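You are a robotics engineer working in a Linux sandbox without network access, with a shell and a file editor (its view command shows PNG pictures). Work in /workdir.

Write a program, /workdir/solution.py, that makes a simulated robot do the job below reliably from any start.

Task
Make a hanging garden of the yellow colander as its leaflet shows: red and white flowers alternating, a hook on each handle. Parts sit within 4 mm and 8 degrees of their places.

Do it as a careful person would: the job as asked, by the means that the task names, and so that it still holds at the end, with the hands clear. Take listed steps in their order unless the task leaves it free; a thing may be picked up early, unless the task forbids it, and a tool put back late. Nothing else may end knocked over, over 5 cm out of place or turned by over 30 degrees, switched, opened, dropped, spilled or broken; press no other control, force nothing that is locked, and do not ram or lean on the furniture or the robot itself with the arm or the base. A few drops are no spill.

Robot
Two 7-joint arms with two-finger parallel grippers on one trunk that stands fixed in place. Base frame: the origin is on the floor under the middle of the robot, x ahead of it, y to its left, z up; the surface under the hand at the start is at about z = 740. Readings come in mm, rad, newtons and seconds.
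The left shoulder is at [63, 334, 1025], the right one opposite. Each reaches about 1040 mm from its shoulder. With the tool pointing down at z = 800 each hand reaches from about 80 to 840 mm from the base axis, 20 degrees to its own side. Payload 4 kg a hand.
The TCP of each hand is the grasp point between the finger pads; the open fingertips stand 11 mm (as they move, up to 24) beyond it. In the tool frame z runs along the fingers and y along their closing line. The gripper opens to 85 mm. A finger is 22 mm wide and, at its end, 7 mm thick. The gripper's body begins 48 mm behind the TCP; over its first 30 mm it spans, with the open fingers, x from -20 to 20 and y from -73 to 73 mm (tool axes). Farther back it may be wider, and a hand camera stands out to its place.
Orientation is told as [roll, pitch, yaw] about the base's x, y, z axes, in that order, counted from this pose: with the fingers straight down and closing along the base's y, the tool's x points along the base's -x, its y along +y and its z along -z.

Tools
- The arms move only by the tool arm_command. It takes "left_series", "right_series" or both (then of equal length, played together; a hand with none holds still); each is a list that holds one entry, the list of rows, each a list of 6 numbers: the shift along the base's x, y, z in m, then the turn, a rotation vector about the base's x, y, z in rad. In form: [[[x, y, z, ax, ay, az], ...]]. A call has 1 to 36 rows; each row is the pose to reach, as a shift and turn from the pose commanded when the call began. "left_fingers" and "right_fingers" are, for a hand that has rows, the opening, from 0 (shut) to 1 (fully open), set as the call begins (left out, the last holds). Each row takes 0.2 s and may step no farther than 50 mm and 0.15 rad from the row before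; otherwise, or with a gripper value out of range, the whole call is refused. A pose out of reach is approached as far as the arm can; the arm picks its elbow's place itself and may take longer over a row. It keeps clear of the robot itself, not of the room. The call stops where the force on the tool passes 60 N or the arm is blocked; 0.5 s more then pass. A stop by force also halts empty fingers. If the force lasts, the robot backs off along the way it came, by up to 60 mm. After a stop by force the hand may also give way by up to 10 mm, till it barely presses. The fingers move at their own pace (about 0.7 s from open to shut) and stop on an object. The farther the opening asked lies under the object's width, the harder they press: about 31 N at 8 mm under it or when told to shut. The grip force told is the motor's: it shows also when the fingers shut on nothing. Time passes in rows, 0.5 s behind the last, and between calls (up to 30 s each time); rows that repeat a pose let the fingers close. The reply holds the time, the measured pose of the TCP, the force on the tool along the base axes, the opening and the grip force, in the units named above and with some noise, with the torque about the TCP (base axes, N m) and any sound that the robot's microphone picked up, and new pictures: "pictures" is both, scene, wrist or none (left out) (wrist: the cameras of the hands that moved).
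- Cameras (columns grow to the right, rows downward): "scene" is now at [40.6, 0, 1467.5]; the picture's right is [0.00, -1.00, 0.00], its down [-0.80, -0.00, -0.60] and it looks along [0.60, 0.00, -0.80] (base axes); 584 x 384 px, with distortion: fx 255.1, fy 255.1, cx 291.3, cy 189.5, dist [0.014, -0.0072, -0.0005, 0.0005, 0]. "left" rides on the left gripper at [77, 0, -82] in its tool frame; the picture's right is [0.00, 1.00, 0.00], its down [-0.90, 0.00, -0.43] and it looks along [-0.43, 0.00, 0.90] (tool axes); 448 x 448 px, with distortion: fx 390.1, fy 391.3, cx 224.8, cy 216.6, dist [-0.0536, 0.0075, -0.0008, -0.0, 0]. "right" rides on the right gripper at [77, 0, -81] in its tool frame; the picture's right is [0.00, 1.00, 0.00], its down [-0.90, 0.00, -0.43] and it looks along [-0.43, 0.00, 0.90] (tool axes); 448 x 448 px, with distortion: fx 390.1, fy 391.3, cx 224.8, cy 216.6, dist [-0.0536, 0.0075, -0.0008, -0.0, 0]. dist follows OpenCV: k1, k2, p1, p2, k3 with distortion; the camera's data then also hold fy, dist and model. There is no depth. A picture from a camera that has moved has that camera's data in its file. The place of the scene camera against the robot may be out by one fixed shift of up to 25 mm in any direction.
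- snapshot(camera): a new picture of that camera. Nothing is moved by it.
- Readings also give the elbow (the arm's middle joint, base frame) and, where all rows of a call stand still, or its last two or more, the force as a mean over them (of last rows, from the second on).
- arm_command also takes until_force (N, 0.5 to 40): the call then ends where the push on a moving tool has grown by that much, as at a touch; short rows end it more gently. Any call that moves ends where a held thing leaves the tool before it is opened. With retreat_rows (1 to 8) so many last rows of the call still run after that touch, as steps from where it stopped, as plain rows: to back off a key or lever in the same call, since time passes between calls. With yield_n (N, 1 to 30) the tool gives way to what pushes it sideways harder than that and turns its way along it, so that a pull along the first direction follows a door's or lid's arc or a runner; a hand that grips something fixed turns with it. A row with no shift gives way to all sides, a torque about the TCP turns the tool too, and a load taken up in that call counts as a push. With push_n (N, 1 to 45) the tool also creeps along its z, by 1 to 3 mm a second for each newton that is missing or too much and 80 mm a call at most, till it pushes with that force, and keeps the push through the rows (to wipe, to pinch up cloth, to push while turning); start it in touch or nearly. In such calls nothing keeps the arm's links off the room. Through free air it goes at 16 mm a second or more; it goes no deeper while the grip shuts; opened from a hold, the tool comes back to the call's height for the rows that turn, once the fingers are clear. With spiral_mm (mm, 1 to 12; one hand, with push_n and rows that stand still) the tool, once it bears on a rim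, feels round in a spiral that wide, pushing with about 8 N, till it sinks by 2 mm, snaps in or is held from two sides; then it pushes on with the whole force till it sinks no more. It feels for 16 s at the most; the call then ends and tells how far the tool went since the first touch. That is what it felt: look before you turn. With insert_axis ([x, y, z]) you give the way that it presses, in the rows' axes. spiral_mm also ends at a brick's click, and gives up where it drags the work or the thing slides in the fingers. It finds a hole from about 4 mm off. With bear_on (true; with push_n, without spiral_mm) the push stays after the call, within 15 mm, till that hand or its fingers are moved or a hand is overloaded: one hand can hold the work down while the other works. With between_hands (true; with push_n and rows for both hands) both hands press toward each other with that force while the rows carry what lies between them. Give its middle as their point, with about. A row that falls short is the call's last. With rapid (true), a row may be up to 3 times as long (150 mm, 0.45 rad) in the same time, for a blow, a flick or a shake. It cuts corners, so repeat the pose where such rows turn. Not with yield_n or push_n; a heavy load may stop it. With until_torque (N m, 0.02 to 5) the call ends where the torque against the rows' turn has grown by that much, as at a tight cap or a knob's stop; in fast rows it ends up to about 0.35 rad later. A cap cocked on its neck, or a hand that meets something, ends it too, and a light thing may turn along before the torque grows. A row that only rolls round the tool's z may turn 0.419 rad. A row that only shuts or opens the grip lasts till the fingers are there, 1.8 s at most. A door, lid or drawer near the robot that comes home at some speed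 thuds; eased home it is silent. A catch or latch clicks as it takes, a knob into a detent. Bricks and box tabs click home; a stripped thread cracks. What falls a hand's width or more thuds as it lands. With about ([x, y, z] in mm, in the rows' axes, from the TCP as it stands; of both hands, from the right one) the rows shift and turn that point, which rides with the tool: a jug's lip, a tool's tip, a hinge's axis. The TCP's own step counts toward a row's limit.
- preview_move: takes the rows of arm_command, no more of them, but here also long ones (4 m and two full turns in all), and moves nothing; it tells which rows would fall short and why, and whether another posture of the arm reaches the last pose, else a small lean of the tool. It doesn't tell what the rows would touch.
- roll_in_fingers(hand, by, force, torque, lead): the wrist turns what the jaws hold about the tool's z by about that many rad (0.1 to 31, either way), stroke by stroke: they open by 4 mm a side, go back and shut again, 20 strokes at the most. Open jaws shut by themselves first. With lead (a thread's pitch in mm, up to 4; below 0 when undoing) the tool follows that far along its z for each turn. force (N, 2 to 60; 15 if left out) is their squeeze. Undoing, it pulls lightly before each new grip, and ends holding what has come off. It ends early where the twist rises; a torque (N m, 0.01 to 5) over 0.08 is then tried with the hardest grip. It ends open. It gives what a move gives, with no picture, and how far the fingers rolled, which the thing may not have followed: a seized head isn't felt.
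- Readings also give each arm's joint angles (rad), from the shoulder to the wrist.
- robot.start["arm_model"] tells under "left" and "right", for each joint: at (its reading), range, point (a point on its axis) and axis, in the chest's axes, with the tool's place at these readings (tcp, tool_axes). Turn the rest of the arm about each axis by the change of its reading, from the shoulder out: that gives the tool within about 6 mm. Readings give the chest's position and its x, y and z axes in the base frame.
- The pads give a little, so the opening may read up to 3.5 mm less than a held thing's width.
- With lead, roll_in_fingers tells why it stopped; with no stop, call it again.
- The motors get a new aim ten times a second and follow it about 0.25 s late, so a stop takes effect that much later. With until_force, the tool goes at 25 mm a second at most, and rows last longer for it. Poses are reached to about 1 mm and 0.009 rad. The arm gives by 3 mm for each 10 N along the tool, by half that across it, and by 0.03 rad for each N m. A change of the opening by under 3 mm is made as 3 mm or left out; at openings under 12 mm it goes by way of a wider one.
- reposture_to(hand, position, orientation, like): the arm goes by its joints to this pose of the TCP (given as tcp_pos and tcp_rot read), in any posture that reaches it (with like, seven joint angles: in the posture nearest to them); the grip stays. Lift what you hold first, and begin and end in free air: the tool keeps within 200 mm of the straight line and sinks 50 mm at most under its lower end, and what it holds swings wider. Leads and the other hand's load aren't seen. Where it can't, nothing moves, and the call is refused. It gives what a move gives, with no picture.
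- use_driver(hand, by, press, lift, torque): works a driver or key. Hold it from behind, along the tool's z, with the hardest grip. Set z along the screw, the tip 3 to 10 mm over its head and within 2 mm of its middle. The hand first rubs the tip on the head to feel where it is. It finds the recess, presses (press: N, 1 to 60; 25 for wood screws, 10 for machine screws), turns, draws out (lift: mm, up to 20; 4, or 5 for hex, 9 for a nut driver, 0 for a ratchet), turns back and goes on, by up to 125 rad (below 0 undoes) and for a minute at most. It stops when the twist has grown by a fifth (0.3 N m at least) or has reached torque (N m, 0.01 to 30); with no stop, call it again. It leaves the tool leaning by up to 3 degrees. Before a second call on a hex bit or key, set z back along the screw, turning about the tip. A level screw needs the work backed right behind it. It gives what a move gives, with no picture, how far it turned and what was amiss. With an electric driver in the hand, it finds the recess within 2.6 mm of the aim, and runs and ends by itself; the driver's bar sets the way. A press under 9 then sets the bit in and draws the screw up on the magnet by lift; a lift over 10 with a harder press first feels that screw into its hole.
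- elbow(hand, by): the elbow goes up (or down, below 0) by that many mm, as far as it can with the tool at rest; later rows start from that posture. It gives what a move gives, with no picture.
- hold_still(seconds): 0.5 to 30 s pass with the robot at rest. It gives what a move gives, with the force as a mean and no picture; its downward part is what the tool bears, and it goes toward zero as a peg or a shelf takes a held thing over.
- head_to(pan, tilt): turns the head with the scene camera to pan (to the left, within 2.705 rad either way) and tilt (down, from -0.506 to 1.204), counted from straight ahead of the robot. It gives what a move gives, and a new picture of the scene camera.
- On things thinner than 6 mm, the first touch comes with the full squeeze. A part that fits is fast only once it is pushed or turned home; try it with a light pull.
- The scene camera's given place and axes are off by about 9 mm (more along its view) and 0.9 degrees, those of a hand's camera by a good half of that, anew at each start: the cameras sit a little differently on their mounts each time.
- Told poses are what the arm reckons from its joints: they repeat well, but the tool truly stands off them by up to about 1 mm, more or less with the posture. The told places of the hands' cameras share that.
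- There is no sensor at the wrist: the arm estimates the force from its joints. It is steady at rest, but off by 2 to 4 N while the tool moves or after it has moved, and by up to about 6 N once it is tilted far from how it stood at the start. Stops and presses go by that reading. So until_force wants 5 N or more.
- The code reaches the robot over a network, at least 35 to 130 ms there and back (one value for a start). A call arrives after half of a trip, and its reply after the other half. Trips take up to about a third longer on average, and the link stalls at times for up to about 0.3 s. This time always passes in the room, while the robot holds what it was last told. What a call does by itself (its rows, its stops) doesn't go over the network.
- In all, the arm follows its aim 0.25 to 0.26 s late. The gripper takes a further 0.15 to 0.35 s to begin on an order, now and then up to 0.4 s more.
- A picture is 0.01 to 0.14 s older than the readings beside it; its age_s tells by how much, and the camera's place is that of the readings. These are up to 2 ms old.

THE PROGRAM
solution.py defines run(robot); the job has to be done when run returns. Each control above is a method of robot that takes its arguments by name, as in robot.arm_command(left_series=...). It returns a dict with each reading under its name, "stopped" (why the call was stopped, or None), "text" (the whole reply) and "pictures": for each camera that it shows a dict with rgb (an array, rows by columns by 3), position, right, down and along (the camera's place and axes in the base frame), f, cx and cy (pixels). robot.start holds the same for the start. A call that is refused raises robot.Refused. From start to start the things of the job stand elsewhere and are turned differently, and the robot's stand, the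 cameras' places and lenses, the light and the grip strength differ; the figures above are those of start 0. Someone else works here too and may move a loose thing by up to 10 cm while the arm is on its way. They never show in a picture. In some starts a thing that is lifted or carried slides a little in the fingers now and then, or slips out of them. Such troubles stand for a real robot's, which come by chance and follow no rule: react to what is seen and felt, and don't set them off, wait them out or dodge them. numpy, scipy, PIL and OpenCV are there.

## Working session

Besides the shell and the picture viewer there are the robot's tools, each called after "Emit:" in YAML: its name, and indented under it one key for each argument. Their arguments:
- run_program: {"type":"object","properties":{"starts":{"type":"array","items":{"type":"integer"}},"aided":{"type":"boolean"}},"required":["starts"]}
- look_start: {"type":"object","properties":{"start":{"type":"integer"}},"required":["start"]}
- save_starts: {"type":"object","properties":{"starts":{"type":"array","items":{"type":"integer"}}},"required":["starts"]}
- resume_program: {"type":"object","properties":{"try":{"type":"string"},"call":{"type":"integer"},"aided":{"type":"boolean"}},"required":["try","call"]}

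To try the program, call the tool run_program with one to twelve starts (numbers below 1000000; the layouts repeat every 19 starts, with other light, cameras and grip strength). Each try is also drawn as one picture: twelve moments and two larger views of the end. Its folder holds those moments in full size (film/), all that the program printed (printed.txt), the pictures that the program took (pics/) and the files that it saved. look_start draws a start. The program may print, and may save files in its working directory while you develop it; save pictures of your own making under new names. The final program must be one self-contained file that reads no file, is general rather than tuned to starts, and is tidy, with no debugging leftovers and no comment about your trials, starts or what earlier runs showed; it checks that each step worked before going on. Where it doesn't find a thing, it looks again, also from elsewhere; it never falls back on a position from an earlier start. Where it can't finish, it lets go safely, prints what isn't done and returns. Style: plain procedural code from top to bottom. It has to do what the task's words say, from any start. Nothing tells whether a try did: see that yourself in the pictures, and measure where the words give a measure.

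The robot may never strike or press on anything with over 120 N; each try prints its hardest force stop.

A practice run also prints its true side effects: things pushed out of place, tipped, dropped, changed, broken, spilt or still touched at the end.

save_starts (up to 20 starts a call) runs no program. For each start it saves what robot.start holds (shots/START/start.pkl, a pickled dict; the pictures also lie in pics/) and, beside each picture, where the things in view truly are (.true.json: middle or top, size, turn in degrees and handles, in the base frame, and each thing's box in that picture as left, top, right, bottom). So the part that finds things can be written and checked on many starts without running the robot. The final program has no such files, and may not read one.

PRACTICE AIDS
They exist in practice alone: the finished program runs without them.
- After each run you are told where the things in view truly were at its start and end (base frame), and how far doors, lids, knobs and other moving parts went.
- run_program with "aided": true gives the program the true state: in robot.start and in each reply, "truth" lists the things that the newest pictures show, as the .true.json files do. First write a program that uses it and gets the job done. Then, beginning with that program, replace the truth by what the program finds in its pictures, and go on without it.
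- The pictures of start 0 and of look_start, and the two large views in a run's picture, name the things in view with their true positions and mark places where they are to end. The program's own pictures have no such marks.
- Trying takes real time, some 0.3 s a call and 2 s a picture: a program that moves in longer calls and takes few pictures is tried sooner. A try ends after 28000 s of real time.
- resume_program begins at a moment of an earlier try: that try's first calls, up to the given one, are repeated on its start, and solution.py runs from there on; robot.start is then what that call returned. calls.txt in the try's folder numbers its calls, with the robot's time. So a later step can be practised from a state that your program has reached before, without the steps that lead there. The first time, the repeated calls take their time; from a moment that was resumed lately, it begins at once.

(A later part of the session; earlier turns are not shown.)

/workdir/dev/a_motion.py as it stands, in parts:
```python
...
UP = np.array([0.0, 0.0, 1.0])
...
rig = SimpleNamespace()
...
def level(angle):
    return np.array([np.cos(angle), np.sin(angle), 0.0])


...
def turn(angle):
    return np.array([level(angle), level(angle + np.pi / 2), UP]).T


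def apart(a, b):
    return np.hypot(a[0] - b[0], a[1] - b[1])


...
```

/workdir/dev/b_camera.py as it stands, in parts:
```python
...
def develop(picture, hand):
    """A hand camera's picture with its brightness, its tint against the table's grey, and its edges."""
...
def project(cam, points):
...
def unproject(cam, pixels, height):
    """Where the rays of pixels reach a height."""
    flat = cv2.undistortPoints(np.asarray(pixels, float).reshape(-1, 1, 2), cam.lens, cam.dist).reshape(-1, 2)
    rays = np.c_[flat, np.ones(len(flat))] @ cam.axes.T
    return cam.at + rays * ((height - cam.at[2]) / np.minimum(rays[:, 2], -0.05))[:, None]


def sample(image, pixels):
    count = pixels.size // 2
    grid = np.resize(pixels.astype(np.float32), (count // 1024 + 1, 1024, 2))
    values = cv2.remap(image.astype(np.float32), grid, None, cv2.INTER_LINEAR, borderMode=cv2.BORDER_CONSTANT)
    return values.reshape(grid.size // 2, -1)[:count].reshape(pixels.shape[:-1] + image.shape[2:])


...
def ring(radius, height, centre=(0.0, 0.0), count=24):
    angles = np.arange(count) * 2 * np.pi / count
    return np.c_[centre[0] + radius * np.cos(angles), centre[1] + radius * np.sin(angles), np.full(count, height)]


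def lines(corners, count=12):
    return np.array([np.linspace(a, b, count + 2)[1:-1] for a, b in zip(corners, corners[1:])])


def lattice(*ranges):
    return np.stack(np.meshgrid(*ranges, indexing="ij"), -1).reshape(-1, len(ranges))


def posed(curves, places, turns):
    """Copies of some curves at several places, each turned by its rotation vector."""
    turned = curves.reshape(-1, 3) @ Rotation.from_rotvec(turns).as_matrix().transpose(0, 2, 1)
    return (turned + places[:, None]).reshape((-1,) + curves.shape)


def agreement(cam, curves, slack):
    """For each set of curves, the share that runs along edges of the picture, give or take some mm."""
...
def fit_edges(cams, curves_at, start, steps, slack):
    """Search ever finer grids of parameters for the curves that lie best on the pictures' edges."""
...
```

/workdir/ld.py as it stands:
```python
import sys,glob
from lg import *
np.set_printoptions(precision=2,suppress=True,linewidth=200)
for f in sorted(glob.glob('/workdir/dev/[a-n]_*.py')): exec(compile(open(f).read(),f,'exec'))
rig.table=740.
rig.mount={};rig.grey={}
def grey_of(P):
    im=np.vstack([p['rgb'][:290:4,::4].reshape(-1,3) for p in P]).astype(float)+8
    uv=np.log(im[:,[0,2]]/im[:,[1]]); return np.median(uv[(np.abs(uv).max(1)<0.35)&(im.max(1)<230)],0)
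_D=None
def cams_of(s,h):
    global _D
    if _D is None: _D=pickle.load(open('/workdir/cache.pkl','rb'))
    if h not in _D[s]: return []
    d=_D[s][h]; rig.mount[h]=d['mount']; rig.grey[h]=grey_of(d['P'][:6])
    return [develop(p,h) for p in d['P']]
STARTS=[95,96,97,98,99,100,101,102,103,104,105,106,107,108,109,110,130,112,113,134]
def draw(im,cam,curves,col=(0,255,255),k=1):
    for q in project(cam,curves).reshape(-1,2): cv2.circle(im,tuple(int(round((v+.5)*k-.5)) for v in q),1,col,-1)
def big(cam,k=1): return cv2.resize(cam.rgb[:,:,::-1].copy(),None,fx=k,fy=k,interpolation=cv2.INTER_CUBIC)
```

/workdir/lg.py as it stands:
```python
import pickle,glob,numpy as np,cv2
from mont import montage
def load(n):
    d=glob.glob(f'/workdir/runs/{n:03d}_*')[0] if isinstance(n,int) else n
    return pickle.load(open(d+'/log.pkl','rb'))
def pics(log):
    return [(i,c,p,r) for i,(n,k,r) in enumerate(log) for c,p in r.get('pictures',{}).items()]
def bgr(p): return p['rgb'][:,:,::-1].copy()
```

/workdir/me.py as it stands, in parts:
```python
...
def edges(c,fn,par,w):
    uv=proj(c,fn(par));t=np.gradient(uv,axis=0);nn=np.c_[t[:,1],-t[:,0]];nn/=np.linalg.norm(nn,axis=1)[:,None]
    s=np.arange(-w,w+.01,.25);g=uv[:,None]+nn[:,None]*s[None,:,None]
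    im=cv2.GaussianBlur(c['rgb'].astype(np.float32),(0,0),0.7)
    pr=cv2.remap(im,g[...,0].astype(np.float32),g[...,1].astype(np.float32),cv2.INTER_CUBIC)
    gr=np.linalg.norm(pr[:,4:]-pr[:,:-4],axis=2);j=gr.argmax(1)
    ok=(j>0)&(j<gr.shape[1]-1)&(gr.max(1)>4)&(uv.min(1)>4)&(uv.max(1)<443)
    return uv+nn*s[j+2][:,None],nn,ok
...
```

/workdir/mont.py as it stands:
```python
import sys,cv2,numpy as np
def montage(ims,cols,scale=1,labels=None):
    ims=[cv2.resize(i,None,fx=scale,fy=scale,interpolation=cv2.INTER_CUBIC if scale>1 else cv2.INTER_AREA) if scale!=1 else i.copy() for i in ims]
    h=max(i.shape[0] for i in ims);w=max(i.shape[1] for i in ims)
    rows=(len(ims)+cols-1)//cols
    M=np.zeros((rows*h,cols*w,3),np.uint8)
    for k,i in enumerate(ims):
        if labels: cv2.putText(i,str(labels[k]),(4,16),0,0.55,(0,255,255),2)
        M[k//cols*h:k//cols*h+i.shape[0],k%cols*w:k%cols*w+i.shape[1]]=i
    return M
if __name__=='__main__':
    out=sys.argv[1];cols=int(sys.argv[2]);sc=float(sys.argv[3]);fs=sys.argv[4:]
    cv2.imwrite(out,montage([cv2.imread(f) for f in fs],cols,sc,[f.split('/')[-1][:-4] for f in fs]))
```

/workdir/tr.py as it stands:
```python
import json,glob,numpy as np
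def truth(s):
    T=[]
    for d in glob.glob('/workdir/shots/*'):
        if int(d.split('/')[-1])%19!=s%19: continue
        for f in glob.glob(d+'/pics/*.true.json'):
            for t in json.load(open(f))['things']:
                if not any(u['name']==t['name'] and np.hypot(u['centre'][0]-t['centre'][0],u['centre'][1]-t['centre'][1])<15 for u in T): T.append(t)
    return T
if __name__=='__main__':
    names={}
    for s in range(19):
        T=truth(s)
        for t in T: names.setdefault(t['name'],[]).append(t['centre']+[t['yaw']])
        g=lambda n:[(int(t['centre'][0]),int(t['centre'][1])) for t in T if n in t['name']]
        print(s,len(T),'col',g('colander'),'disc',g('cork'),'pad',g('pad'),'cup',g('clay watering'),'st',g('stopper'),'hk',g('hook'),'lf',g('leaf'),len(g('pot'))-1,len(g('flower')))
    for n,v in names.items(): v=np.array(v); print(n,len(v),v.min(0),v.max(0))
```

```bash
cd /workdir; python - <<'E'
from tr import *
for t in truth(0): print(t)
E
ls start0 start0/pics
```

```text
{'name': 'yellow colander', 'centre': [560.0, 19.0, 805.0], 'size': [286.0, 243.0, 131.0], 'yaw': -88.0, 'tilt': 0, 'foot_top_z': [740.0, 871.0], 'box': [225, 99, 336, 184]}
{'name': 'blue cup stopper', 'centre': [830.0, 306.0, 756.0], 'size': [46.0, 46.0, 33.0], 'yaw': 171.0, 'tilt': 0, 'foot_top_z': [740.0, 773.0], 'box': [190, 89, 204, 101]}
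{'name': 'cork pot disc', 'centre': [450.0, 331.0, 751.0], 'size': [229.0, 229.0, 22.0], 'yaw': 163.0, 'tilt': 0, 'foot_top_z': [740.0, 762.0], 'box': [120, 159, 208, 233]}
{'name': 'clay watering cup', 'centre': [900.0, 300.0, 780.0], 'size': [50.0, 48.0, 80.0], 'yaw': 84.0, 'tilt': 0, 'foot_top_z': [740.0, 820.0]}
{'name': 'round drain pad', 'centre': [749.0, 377.0, 750.0], 'size': [54.0, 54.0, 20.0], 'yaw': -85.0, 'tilt': 0, 'foot_top_z': [740.0, 760.0], 'box': [162, 105, 181, 121]}
{'name': 'white flower plug', 'centre': [687.0, -425.0, 788.0], 'size': [48.0, 48.0, 96.0], 'yaw': -122.0, 'tilt': 0, 'foot_top_z': [740.0, 836.0], 'box': [418, 105, 443, 136]}
{'name': 'red flower plug', 'centre': [356.0, -322.0, 788.0], 'size': [48.0, 48.0, 96.0], 'yaw': -10.0, 'tilt': 0, 'foot_top_z': [740.0, 836.0], 'box': [408, 203, 437, 233]}
{'name': 'little clay pot', 'centre': [471.0, -536.0, 767.0], 'size': [56.0, 53.0, 54.0], 'yaw': -153.0, 'tilt': 0, 'foot_top_z': [740.0, 794.0], 'box': [475, 171, 504, 196]}
{'name': 'white flower plug', 'centre': [493.0, -325.0, 788.0], 'size': [48.0, 48.0, 96.0], 'yaw': -171.0, 'tilt': 0, 'foot_top_z': [740.0, 836.0], 'box': [399, 158, 422, 187]}
{'name': 'little clay pot', 'centre': [586.0, -457.0, 767.0], 'size': [56.0, 53.0, 54.0], 'yaw': 167.0, 'tilt': 0, 'foot_top_z': [740.0, 794.0], 'box': [435, 139, 460, 163]}
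{'name': 'red flower plug', 'centre': [524.0, -229.0, 788.0], 'size': [48.0, 48.0, 96.0], 'yaw': -61.0, 'tilt': 0, 'foot_top_z': [740.0, 836.0], 'box': [362, 148, 383, 177]}
{'name': 'little clay pot', 'centre': [601.0, -273.0, 767.0], 'size': [56.0, 53.0, 54.0], 'yaw': -90.0, 'tilt': 0, 'foot_top_z': [740.0, 794.0], 'box': [373, 134, 394, 157]}
{'name': 'large steel hook', 'centre': [748.0, -278.0, 770.0], 'size': [24.0, 4.0, 54.0], 'yaw': -72.0, 'tilt': 3, 'foot_top_z': [743.0, 797.0], 'box': [372, 104, 381, 115]}
{'name': 'little clay pot', 'centre': [628.0, -188.0, 767.0], 'size': [56.0, 53.0, 54.0], 'yaw': 120.0, 'tilt': 0, 'foot_top_z': [740.0, 794.0], 'box': [342, 127, 363, 150]}
{'name': 'red flower plug', 'centre': [747.0, -12.0, 788.0], 'size': [48.0, 48.0, 96.0], 'yaw': 85.0, 'tilt': 0, 'foot_top_z': [740.0, 836.0], 'box': [285, 90, 300, 118]}
{'name': 'little clay pot', 'centre': [574.0, -369.0, 767.0], 'size': [56.0, 53.0, 54.0], 'yaw': 85.0, 'tilt': 0, 'foot_top_z': [740.0, 794.0], 'box': [407, 141, 430, 162]}
start0:
pics

start0/pics:
000_left.json
000_left.png
000_right.json
000_right.png
000_scene.json
000_scene.png
```

View /workdir/start0/pics/000_scene.png

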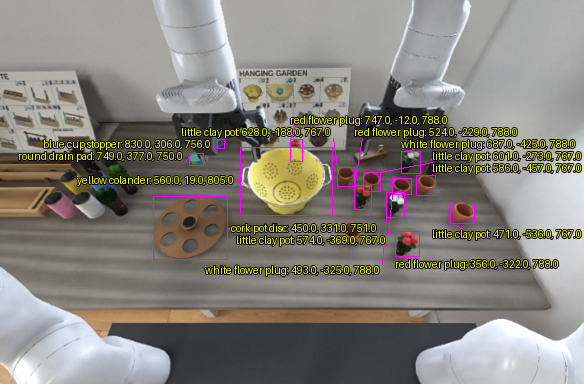

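```bash
cd /workdir; python - <<'E'
from lg import *
log=load(5); P=pics(log)
print([(k,i,c) for k,(i,c,p,r) in enumerate(P)])
sel=[p for i,c,p,r in P if c=='right' and i>=26 and i<=36]
cv2.imwrite('v/a.png',montage([bgr(p) for p in sel],2,1.5))
E
```

```text
[(0, 0, 'scene'), (1, 0, 'right'), (2, 0, 'left'), (3, 3, 'right'), (4, 4, 'right'), (5, 5, 'right'), (6, 6, 'right'), (7, 7, 'right'), (8, 8, 'right'), (9, 9, 'right'), (10, 10, 'right'), (11, 12, 'right'), (12, 13, 'right'), (13, 15, 'right'), (14, 17, 'right'), (15, 18, 'right'), (16, 21, 'right'), (17, 22, 'right'), (18, 25, 'right'), (19, 26, 'right'), (20, 29, 'left'), (21, 30, 'left'), (22, 31, 'left'), (23, 32, 'left'), (24, 33, 'left'), (25, 35, 'left'), (26, 36, 'left'), (27, 37, 'left'), (28, 40, 'left'), (29, 41, 'left'), (30, 44, 'left'), (31, 45, 'left'), (32, 46, 'left'), (33, 47, 'left'), (34, 48, 'left'), (35, 49, 'left'), (36, 50, 'left'), (37, 52, 'scene')]
```

View /workdir/v/a.png

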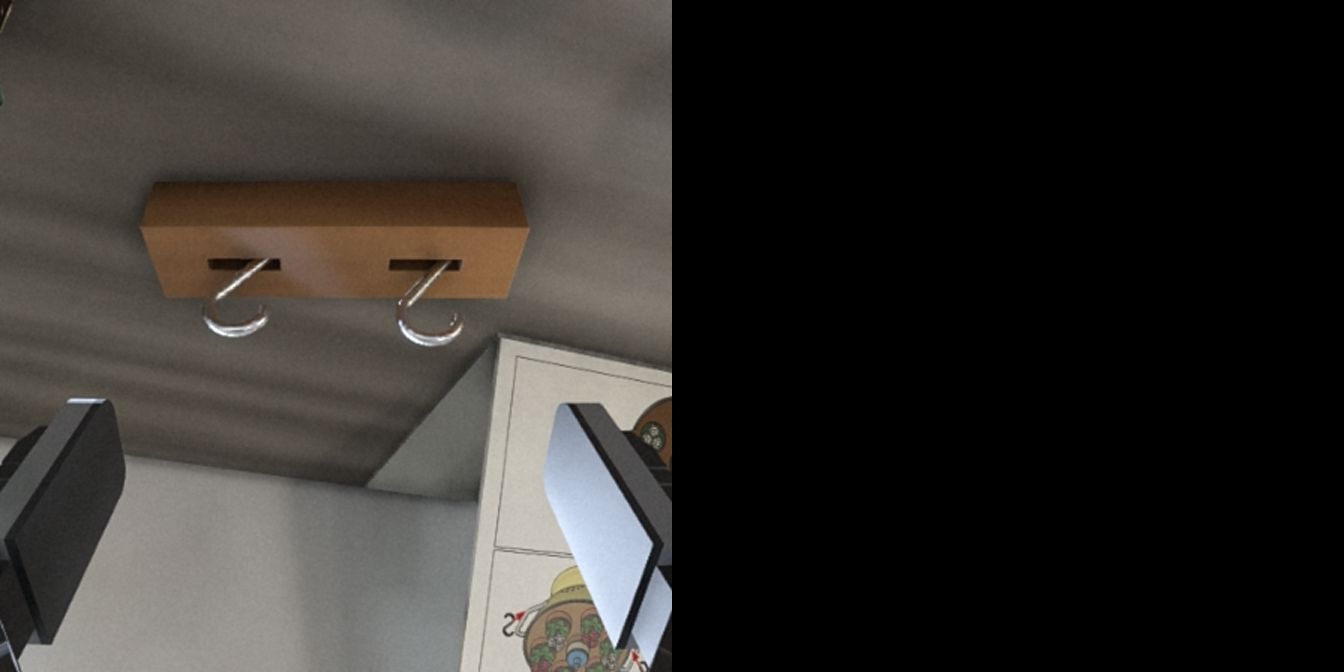

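```bash
cd /workdir; python - <<'E'
from ld import *
log=load(5); P=pics(log)
m=pickle.load(open('ba1.pkl','rb'))[0]
rig.mount['right']=np.array(m[:6]); print(m[:12])
rig.grey['right']=np.zeros(2)
cams=[develop(P[k][2],'right') for k in (16,17,18,19)]
cv2.imwrite('v/a.png',montage([big(c,1.5) for c in cams],2,1))
for c in cams: print(c.at)
log=load(8)
for n,k,r in log:
    if 'truth' in r:
        h=[t for t in r['truth'] if 'hook' in t['name'] or 'block' in t['name'] or 'stand' in t['name']]
        if h: print(n,[(t['name'],t['centre'],t['yaw'],t['tilt'],t['foot_top_z'],t['size']) for t in h])
E
```

```text
[ 0.47  5.63  0.66 -0.01  0.    0.    3.58 -3.84  8.59 -0.    0.01  0.01]
[ 740.72 -313.44  961.92]
[ 787.09 -300.28  936.52]
[ 657.56 -338.83  928.04]
[ 610.5  -351.27  909.2 ]
start [('large steel hook', [748.0, -278.0, 770.0], -72.0, 3, [743.0, 797.0], [24.0, 4.0, 54.0])]
arm_command [('large steel hook', [748.0, -278.0, 770.0], -72.0, 3, [743.0, 797.0], [24.0, 4.0, 54.0])]
arm_command [('large steel hook', [748.0, -278.0, 770.0], -72.0, 3, [743.0, 797.0], [24.0, 4.0, 54.0])]
snapshot [('large steel hook', [748.0, -278.0, 770.0], -72.0, 3, [743.0, 797.0], [24.0, 4.0, 54.0])]
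arm_command [('large steel hook', [748.0, -278.0, 770.0], -72.0, 3, [743.0, 797.0], [24.0, 4.0, 54.0])]
arm_command [('large steel hook', [748.0, -278.0, 770.0], -72.0, 3, [743.0, 797.0], [24.0, 4.0, 54.0])]
snapshot [('large steel hook', [748.0, -278.0, 770.0], -72.0, 3, [743.0, 797.0], [24.0, 4.0, 54.0])]
arm_command [('large steel hook', [748.0, -278.0, 770.0], -72.0, 3, [743.0, 797.0], [24.0, 4.0, 54.0])]
arm_command [('large steel hook', [748.0, -278.0, 770.0], -72.0, 3, [743.0, 797.0], [24.0, 4.0, 54.0])]
arm_command [('large steel hook', [748.0, -278.0, 770.0], -72.0, 3, [743.0, 797.0], [24.0, 4.0, 54.0])]
snapshot [('large steel hook', [748.0, -278.0, 770.0], -72.0, 3, [743.0, 797.0], [24.0, 4.0, 54.0])]
arm_command [('large steel hook', [748.0, -278.0, 770.0], -72.0, 3, [743.0, 797.0], [24.0, 4.0, 54.0])]
snapshot [('large steel hook', [748.0, -278.0, 770.0], -72.0, 3, [743.0, 797.0], [24.0, 4.0, 54.0])]
arm_command [('large steel hook', [748.0, -278.0, 770.0], -74.0, 3, [743.0, 797.0], [24.0, 4.0, 54.0])]
snapshot [('large steel hook', [748.0, -278.0, 770.0], -74.0, 3, [743.0, 797.0], [24.0, 4.0, 54.0])]
arm_command [('large steel hook', [749.0, -279.0, 820.0], -74.0, 2, [793.0, 847.0], [24.0, 4.0, 54.0])]
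snapshot [('large steel hook', [749.0, -279.0, 820.0], -74.0, 2, [793.0, 847.0], [24.0, 4.0, 54.0])]
arm_command [('large steel hook', [729.0, -282.0, 988.0], -73.0, 2, [961.0, 1015.0], [24.0, 4.0, 54.0])]
arm_command [('large steel hook', [648.0, -51.0, 989.0], 9.0, 2, [961.0, 1016.0], [24.0, 4.0, 54.0])]
arm_command [('large steel hook', [554.0, 181.0, 988.0], 91.0, 2, [961.0, 1015.0], [24.0, 4.0, 54.0])]
snapshot [('large steel hook', [555.0, 180.0, 988.0], 91.0, 2, [961.0, 1015.0], [24.0, 4.0, 54.0])]
arm_command [('large steel hook', [555.0, 177.0, 879.0], 92.0, 2, [852.0, 906.0], [24.0, 4.0, 54.0])]
arm_command [('large steel hook', [555.0, 178.0, 880.0], 91.0, 2, [853.0, 907.0], [24.0, 4.0, 54.0])]
arm_command [('large steel hook', [554.0, 179.0, 879.0], 92.0, 2, [852.0, 906.0], [24.0, 4.0, 54.0])]
snapshot [('large steel hook', [554.0, 179.0, 879.0], 92.0, 2, [852.0, 906.0], [24.0, 4.0, 54.0])]
arm_command [('large steel hook', [554.0, 178.0, 879.0], 92.0, 2, [852.0, 906.0], [24.0, 4.0, 54.0])]
arm_command [('large steel hook', [558.0, 172.0, 871.0], 91.0, 0, [844.0, 898.0], [24.0, 4.0, 54.0])]
snapshot [('large steel hook', [558.0, 172.0, 871.0], 91.0, 0, [844.0, 898.0], [24.0, 4.0, 54.0])]
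arm_command [('large steel hook', [557.0, 169.0, 872.0], 90.0, 1, [845.0, 899.0], [24.0, 4.0, 54.0])]
arm_command [('large steel hook', [557.0, 168.0, 871.0], 91.0, 2, [844.0, 898.0], [24.0, 4.0, 54.0])]
arm_command [('large steel hook', [557.0, 169.0, 870.0], 92.0, 2, [843.0, 897.0], [24.0, 4.0, 54.0])]
snapshot [('large steel hook', [557.0, 169.0, 870.0], 92.0, 2, [843.0, 897.0], [24.0, 4.0, 54.0])]
snapshot [('large steel hook', [557.0, 169.0, 870.0], 92.0, 2, [843.0, 897.0], [24.0, 4.0, 54.0])]
arm_command [('large steel hook', [557.0, 165.0, 865.0], 91.0, 2, [838.0, 893.0], [24.0, 4.0, 54.0])]
snapshot [('large steel hook', [557.0, 165.0, 866.0], 91.0, 2, [839.0, 893.0], [24.0, 4.0, 54.0])]
snapshot [('large steel hook', [557.0, 165.0, 866.0], 91.0, 2, [839.0, 894.0], [24.0, 4.0, 54.0])]
arm_command [('large steel hook', [555.0, 158.0, 857.0], 91.0, 2, [830.0, 884.0], [24.0, 4.0, 54.0])]
snapshot [('large steel hook', [555.0, 158.0, 857.0], 91.0, 2, [830.0, 884.0], [24.0, 4.0, 54.0])]
snapshot [('large steel hook', [555.0, 158.0, 857.0], 91.0, 2, [830.0, 884.0], [24.0, 4.0, 54.0])]
arm_command [('large steel hook', [555.0, 155.0, 845.0], 92.0, 3, [818.0, 873.0], [24.0, 4.0, 54.0])]
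snapshot [('large steel hook', [555.0, 155.0, 845.0], 92.0, 3, [818.0, 873.0], [24.0, 4.0, 54.0])]
arm_command [('large steel hook', [555.0, 155.0, 845.0], 92.0, 3, [818.0, 873.0], [24.0, 4.0, 54.0])]
snapshot [('large steel hook', [555.0, 155.0, 845.0], 92.0, 3, [818.0, 873.0], [24.0, 4.0, 54.0])]
snapshot [('large steel hook', [555.0, 155.0, 845.0], 92.0, 3, [818.0, 873.0], [24.0, 4.0, 54.0])]
arm_command [('large steel hook', [555.0, 155.0, 845.0], 92.0, 3, [818.0, 873.0], [24.0, 4.0, 54.0])]
arm_command [('large steel hook', [555.0, 155.0, 845.0], 92.0, 3, [818.0, 873.0], [24.0, 4.0, 54.0])]
arm_command [('large steel hook', [555.0, 155.0, 845.0], 92.0, 3, [818.0, 873.0], [24.0, 4.0, 54.0])]
arm_command [('large steel hook', [555.0, 155.0, 845.0], 92.0, 3, [818.0, 873.0], [24.0, 4.0, 54.0])]
arm_command [('large steel hook', [556.0, 154.0, 845.0], 92.0, 3, [818.0, 873.0], [24.0, 4.0, 54.0])]
arm_command [('large steel hook', [556.0, 154.0, 845.0], 92.0, 3, [818.0, 873.0], [24.0, 4.0, 54.0])]
snapshot [('large steel hook', [556.0, 154.0, 845.0], 92.0, 3, [818.0, 873.0], [24.0, 4.0, 54.0])]
arm_command [('large steel hook', [556.0, 154.0, 845.0], 92.0, 3, [818.0, 873.0], [24.0, 4.0, 54.0])]
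arm_command [('large steel hook', [556.0, 154.0, 845.0], 92.0, 3, [818.0, 873.0], [24.0, 4.0, 54.0])]
arm_command [('large steel hook', [556.0, 154.0, 845.0], 92.0, 3, [818.0, 873.0], [24.0, 4.0, 54.0])]
snapshot [('large steel hook', [556.0, 154.0, 845.0], 92.0, 3, [818.0, 873.0], [24.0, 4.0, 54.0])]
```

View /workdir/v/a.png

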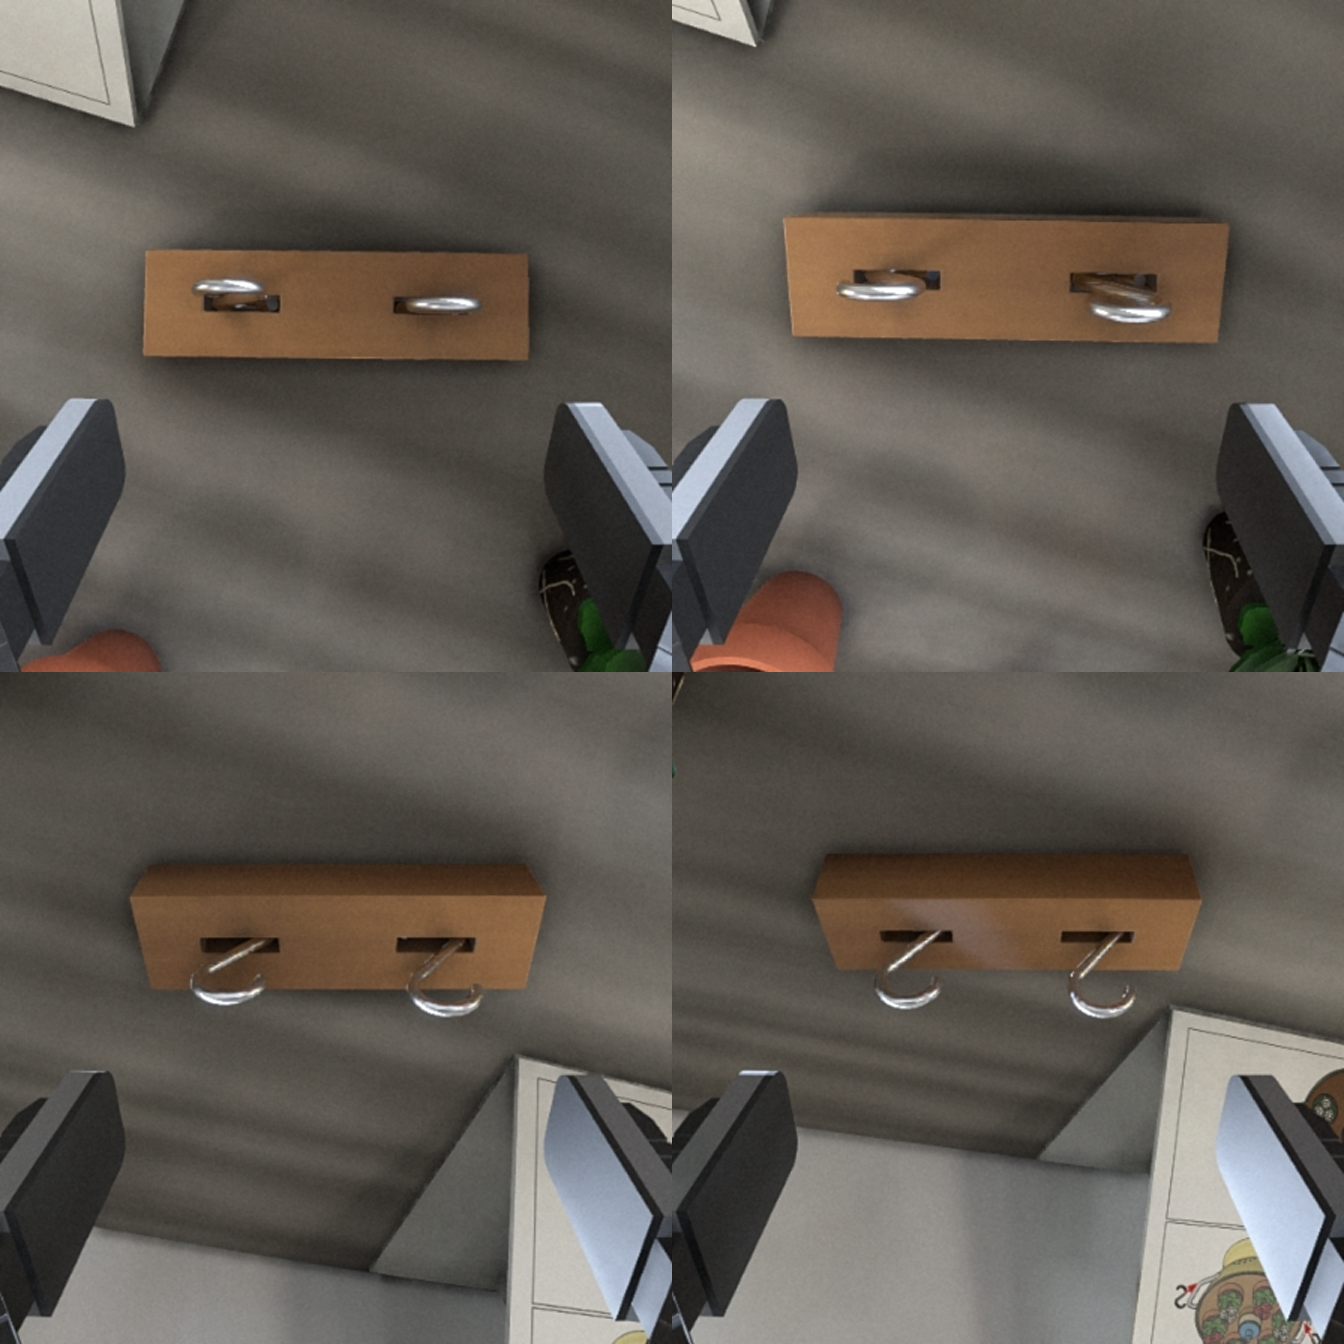

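```bash
cd /workdir; cat > t1.py <<'E'
from ld import *
log=load(5); P=pics(log)
m=pickle.load(open('ba1.pkl','rb'))[0]
rig.mount['right']=np.array(m[:6])
rig.grey['right']=np.zeros(2)
cams=[develop(P[k][2],'right') for k in (16,17,18,19)]
# block
box=lines(np.array([[-65,-18,24],[65,-18,24],[65,18,24],[-65,18,24],[-65,-18,24.]]))
def at(p): return posed(box,np.c_[p[:,:2],np.full(len(p),740.)],p[:,2:3]*UP)
b,s=fit_edges(cams,at,[758,-309,np.radians(108)],[4,4,.05],3);print(b,np.degrees(b[2]),s)
def wire(off,tip=-0.35):
    a=np.linspace(tip,np.pi+0.73,18)
    top=np.c_[(10+off)*np.cos(a),0*a,15+(10+off)*np.sin(a)]
    sh=np.linspace(top[-1],top[-1]+np.array([7.45,0,-8.33])*1.5,8)[1:]
    return np.vstack([top,sh])
ims=[]
for side in (1,-1):
    c=np.array([*b[:2],770])+side*32.5*level(b[2])
    cur=np.array([wire(2),wire(-2)])
    def at(p): return posed(cur,p[:,:3],(Rotation.from_rotvec(b[2]*UP)*Rotation.from_rotvec(np.c_[p[:,3],p[:,4],0*p[:,3]])).as_rotvec())
    q,s=fit_edges(cams[2:],at,[*c,0,0],[1,1,1,.03,.03],1);print(c,q,s)
    for cam in cams[2:]:
        k=8;im=big(cam,k); draw(im,cam,at(q[None]),k=k)
        u=(project(cam,c+10*UP)*k).astype(int); ims.append(im[u[1]-300:u[1]+300,u[0]-300:u[0]+300])
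cv2.imwrite('v/a.png',montage(ims,2,1))
E
python - < t1.py
```

```text
[ 756.08 -307.7     1.86] 106.85300201189118 0.5169194959797138
[ 746.65 -276.6   770.  ] [ 749.64 -276.31  769.93    0.05    0.02] 0.39016345957153054
[ 765.5 -338.8  770. ] [ 766.71 -338.88  769.79   -0.07    0.01] 0.4717348003489471
```

View /workdir/v/a.png

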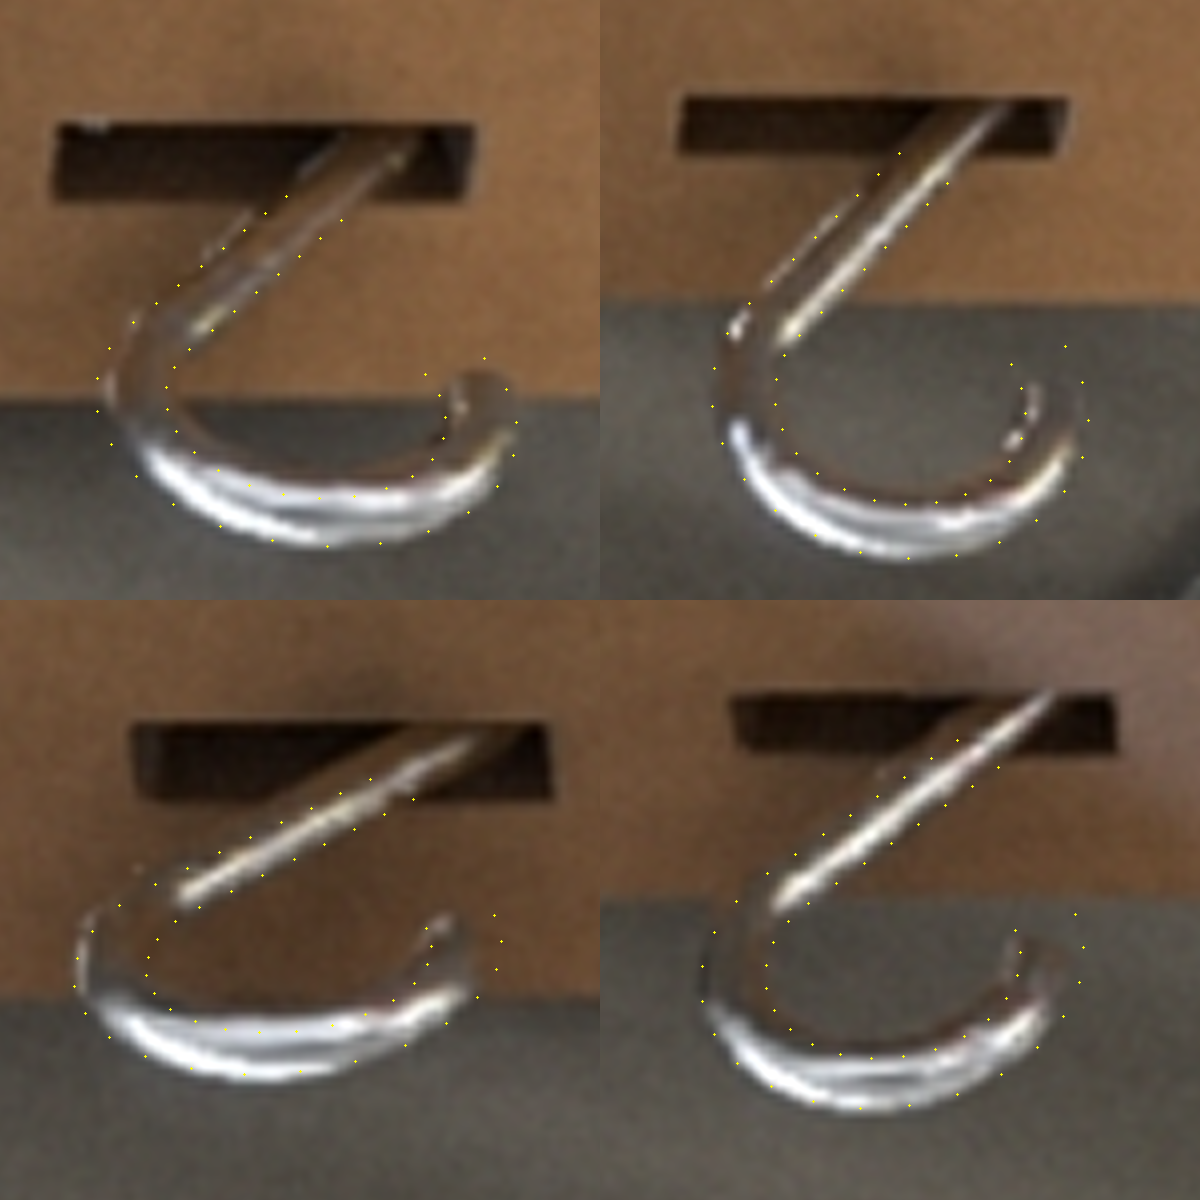

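```bash
cd /workdir; cat > dev/d_parts.py <<'E'

# ---------------------------------------------------------------- finding the parts

def rectangle(half_length, half_width, height, middle=0.0):
    return lines(np.array([(middle + x * half_length, y * half_width, height)
                           for x, y in ((1, 1), (-1, 1), (-1, -1), (1, -1), (1, 1))]), 24)


def part(radius, height, outline, face, tint, spread, period=0.0):
    """A kind of thing: its size, the edges and the face that are seen from above, and its colour."""
    return SimpleNamespace(radius=radius, height=height, outline=np.array(outline), face=face, tint=tint,
                           spread=spread, period=period)


HOLES = np.array([77.5 * level(np.pi / 6 + k * np.pi / 3) for k in range(6)])
PARTS = {
    "pad": part(27, 20, [ring(27, 20)], ring(17, 20), (-0.61, -0.10), (0.3, 0.22)),
    "disc": part(115, 22, [ring(114.7, 6.5), ring(26, 22), ring(20.7, 22)] + [ring(24.5, 6.5, hole) for hole in HOLES],
                 np.vstack([ring(42, 6.5, count=12), ring(108, 6.5, count=12)]), (0.25, -0.24), (0.13, 0.13), np.pi / 3),
    "cup": part(25, 80, [ring(24.5, 80), ring(16.2, 80)], ring(20.3, 80), (0.03, -0.08), (0.1, 0.14)),
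    "pot": part(27, 54, [ring(26.3, 54), ring(22.4, 54)], ring(23.5, 54), (0.5, -0.18), (0.17, 0.14)),
    "stopper": part(24, 33, [ring(23.5, 11), ring(8, 33)], ring(15, 11), (-0.47, 0.42), (0.3, 0.22)),
    "block": part(67, 57, [*rectangle(65, 18, 24), *rectangle(13, 2.7, 24, 32.5)[::2], *rectangle(13, 2.7, 24, -32.5)[::2]],
                  lattice(np.linspace(-55, 55, 8), [-11, 11], [24]), (0.32, -0.36), (0.17, 0.17), np.pi),
    "red": part(25, 96, [], None, (1.15, 0.26), (0.45, 0.3)),
    "white": part(25, 96, [], None, (-0.03, 0.04), (0.12, 0.14)),
}


def coloured(cam, kind):
    return (np.abs(cam.tint - PARTS[kind].tint) < PARTS[kind].spread).all(2)


def standing(curves, poses, foot):
    """Curves at poses given as x, y and, if it matters, yaw."""
    return posed(curves, np.c_[poses[:, :2], np.full(len(poses), foot)], poses[:, 2:].sum(1)[:, None] * UP)


def find_rigid(kind, cam, foot):
    """Upright things of a kind, by the colour of their face and then by their edges."""
    shape, mask = PARTS[kind], coloured(cam, kind)
    cell = 6.0 if shape.period else 3.0
    spots = unproject(cam, np.vstack([np.argwhere(mask)[::5, ::-1], [[224, 224]]]), foot + shape.face[0, 2])[:, :2]
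    spots = np.unique(np.round(spots[np.linalg.norm(spots - cam.at[:2], axis=1) < 900] / cell), axis=0) * cell
    poses = np.vstack([np.c_[spots - (turn(yaw) @ shape.face[0])[:2], np.full(len(spots), yaw)]
                       for yaw in np.arange(0, shape.period + 0.01, 0.13)])[:, :3 if shape.period else 2]
    for points, least in ((shape.face[1::5], 0.5), (shape.face, 0.7)):
        if len(poses):
            poses = poses[sample(mask, project(cam, standing(points, poses, foot))).mean(1) > least]
    if kind == "cup" and len(poses):
        face, bore = (sample(cam.bright, project(cam, standing(points, poses, foot))).mean(1)
                      for points in (shape.face, ring(9, 80, count=8)))
        poses = poses[face > 1.25 * bore]
    found = []
    scores = agreement(cam, standing(shape.outline, poses, foot), cell / 2) if len(poses) else []
    while len(poses) and scores.max() > 0.12:
        pose, score = fit_edges([cam], lambda p: standing(shape.outline, p, foot), poses[scores.argmax()],
                                [cell / 2, cell / 2, 0.05][:poses.shape[1]], cell / 3)
        found.append(SimpleNamespace(kind=kind, at=np.array([*pose[:2], foot]), yaw=pose[2:].sum(), score=score))
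        others = np.linalg.norm(poses[:, :2] - poses[scores.argmax(), :2], axis=1) > 1.5 * shape.radius
        poses, scores = poses[others], scores[others]
    return found
E
cat > t2.py <<'E'
from ld import *
from tr import truth
import time
NAMES={'pad':'drain pad','disc':'cork','cup':'watering cup','pot':'little clay pot','stopper':'stopper','block':'zzz'}
res=[]
t0=time.time()
for s in STARTS:
    T=truth(s)
    for h in ('right','left'):
        for i,cam in enumerate(cams_of(s,h)):
            if i<6: continue
            for k in NAMES:
                for f in find_rigid(k,cam,740.):
                    d=[np.hypot(*(np.array(t['centre'][:2])-f.at[:2])) for t in T if NAMES[k] in t['name']]
                    res.append((s,h,i,k,f.at,f.yaw,f.score,min(d+[999])))
print(time.time()-t0)
pickle.dump(res,open('res.pkl','wb'))
for k in NAMES:
    good=np.array([r[6] for r in res if r[3]==k and r[7]<8]);bad=np.array([r[6] for r in res if r[3]==k and r[7]>=8])
    err=np.array([r[7] for r in res if r[3]==k and r[7]<8])
    print(k,len(good),np.percentile(good,[0,5,25,50,100]) if len(good) else '','err',np.percentile(err,[50,95,100]) if len(good) else '','other',len(bad),np.histogram(bad,np.arange(0,1,.1))[0])
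E
python - < t2.py
```

```text
82.25448560714722
pad 51 [0.42 0.54 0.69 0.77 0.86] err [1.85 3.48 4.68] other 6 [0 0 0 3 2 0 0 1 0]
disc 38 [0.44 0.5  0.68 0.73 0.81] err [1.38 3.19 6.02] other 0 [0 0 0 0 0 0 0 0 0]
cup 43 [0.55 0.57 0.62 0.64 0.75] err [1.57 3.63 7.39] other 1017 [ 10 679 284  43   1   0   0   0   0]
pot 270 [0.29 0.39 0.47 0.52 0.63] err [3.37 6.76 7.98] other 64 [ 0  1  6 10 16 30  1  0  0]
stopper 58 [0.26 0.33 0.52 0.55 0.71] err [1.52 3.64 7.33] other 14 [0 7 6 1 0 0 0 0 0]
block 0  err  other 163 [ 0 53 73  2  8 15 11  1  0]
```

```bash
cd /workdir; ls dev; cat > t3.py <<'E'
from ld import *
res=pickle.load(open('res.pkl','rb'))
def crops(rs,name,z=30,half=50):
    ims=[];lab=[];last=None
    for r in rs:
        if last!=r[:2]: C=cams_of(r[0],r[1]);last=r[:2]
        cam=C[r[2]];im=big(cam,2);draw(im,cam,standing(PARTS[r[3]].outline,np.array([[*r[4][:2],r[5]]]),740.),k=2)
        im=cv2.copyMakeBorder(im,400,400,400,400,0);u=np.clip((project(cam,r[4]+z*UP)*2).astype(int),-200,1100)+400
        ims.append(im[u[1]-2*half:u[1]+2*half,u[0]-2*half:u[0]+2*half]);lab.append(f'{r[0]} {r[1][0]}{r[2]} {r[3][:3]} {r[6]:.2f} {r[7]:.0f}')
    cv2.imwrite(name,montage(ims,8,1,lab))
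rs=[r for r in res if r[7]>=8 and ((r[3]=='pad') or (r[3]=='stopper' and r[6]>.2) or (r[3]=='cup' and r[6]>.36) or (r[3]=='pot' and r[6]<.4) or (r[3]=='block' and .27<r[6]<.5))]
print(len(rs));crops(rs[:56],'v/a.png')
E
python - < t3.py
```

```text
a_motion.py
b_camera.py
c_colander.py
d_parts.py
m0.py
r1.py
rec.py
t_collect.py
x0.py
x1.py
57
```

View /workdir/v/a.png

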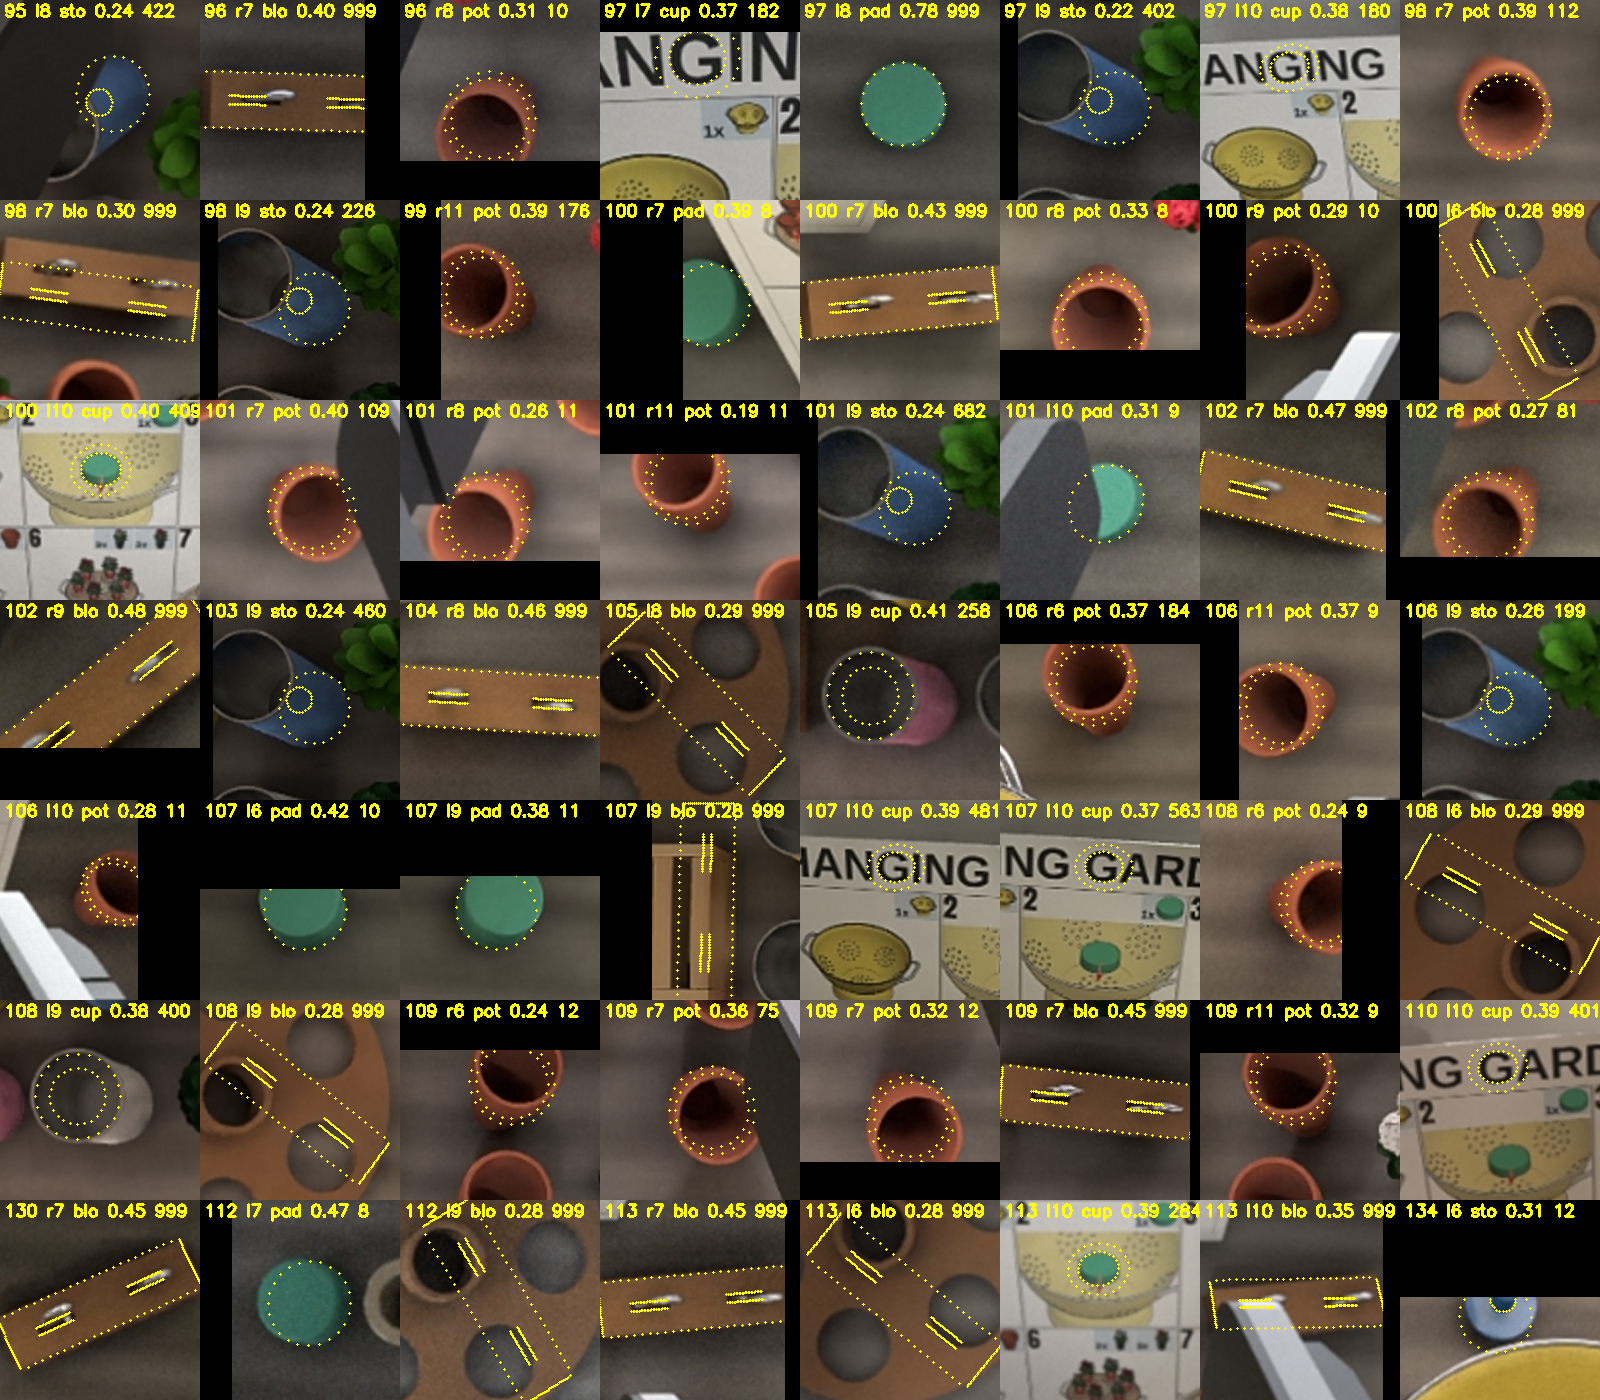

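```bash
cd /workdir; cat > t4.py <<'E'
from ld import *
from tr import truth
res=pickle.load(open('res.pkl','rb'))
V={'pot':{'a':[ring(26.3,54),ring(22.4,54)],'b':[ring(26.3,54),ring(26.3,42),ring(22.4,54),ring(22.4,54)],'c':[ring(22.4,54)],'d':[ring(26.3,54),ring(26.3,42),ring(22.4,54)],'e':[ring(26.3,54),ring(26.3,42),ring(21.8,54),ring(21.8,54)],'f':[ring(26.3,54),ring(26.3,42),ring(23,54),ring(23,54)]},
'pad':{'a':[ring(27,20)],'b':[ring(27,20),ring(27,0)],'c':[ring(27,20),ring(27,20),ring(27,0)]},
'stopper':{'a':[ring(23.5,11),ring(8,33)],'b':[ring(23.5,11),ring(23.5,7),ring(8,33)]},
'cup':{'a':[ring(24.5,80),ring(16.2,80)],'b':[ring(24.5,80),ring(24.5,62),ring(16.2,80),ring(16.2,80)]}}
NAMES={'pad':'drain pad','disc':'cork','cup':'watering cup','pot':'little clay pot','stopper':'stopper','block':'zzz'}
out={};last=None
for r in res:
    if r[3] not in V or r[7]>13: continue
    if last!=r[:2]: C=cams_of(r[0],r[1]);last=r[:2];T=truth(r[0])
    cam=C[r[2]];u=project(cam,r[4]+40*UP)
    if not(40<u[0]<408 and 40<u[1]<400) or (u[1]>240 and abs(u[0]-224)>90): continue
    t=min([np.array(t['centre'][:2]) for t in T if NAMES[r[3]] in t['name']],key=lambda t:apart(t,r[4]))
    for n,o in V[r[3]].items():
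        p,s=fit_edges([cam],lambda p:standing(np.array(o),p,740.),r[4][:2],[1.5,1.5],1.)
        out.setdefault((r[3],n),[]).append((apart(p,t),s,*(p-t)))
for k,v in out.items(): v=np.array(v);print(k,len(v),np.percentile(v[:,0],[50,90,100]),np.percentile(v[:,1],[0,10,50]),v[:,2:].mean(0))
E
python - < t4.py
```

```text
('pot', 'a') 164 [3.3  5.57 8.91] [0.39 0.44 0.53] [ 1.51 -1.13]
('pot', 'b') 164 [3.18 5.32 8.44] [0.36 0.43 0.5 ] [ 1.87 -0.82]
('pot', 'c') 164 [2.23 5.24 8.2 ] [0.43 0.47 0.54] [ 1.02 -0.46]
('pot', 'd') 164 [ 3.68  5.92 11.15] [0.37 0.44 0.52] [ 1.92 -1.05]
('pot', 'e') 164 [3.32 5.95 8.14] [0.36 0.44 0.49] [ 1.58 -0.86]
('pot', 'f') 164 [2.85 4.97 8.98] [0.36 0.44 0.53] [ 1.62 -0.68]
('pad', 'a') 20 [1.47 2.83 3.33] [0.66 0.73 0.79] [-0.71 -0.32]
('pad', 'b') 20 [1.21 2.76 3.28] [0.51 0.54 0.56] [-0.48 -0.41]
('pad', 'c') 20 [1.21 2.72 3.37] [0.58 0.59 0.63] [-0.59 -0.36]
('cup', 'a') 27 [1.57 3.15 7.39] [0.56 0.61 0.65] [-0.45 -0.47]
('cup', 'b') 27 [1.53 3.14 7.31] [0.51 0.52 0.58] [-0.48 -0.43]
('stopper', 'a') 30 [1.44 2.55 4.07] [0.48 0.51 0.59] [0.2  0.24]
('stopper', 'b') 30 [1.67 2.92 4.17] [0.47 0.52 0.62] [0.57 0.32]
```

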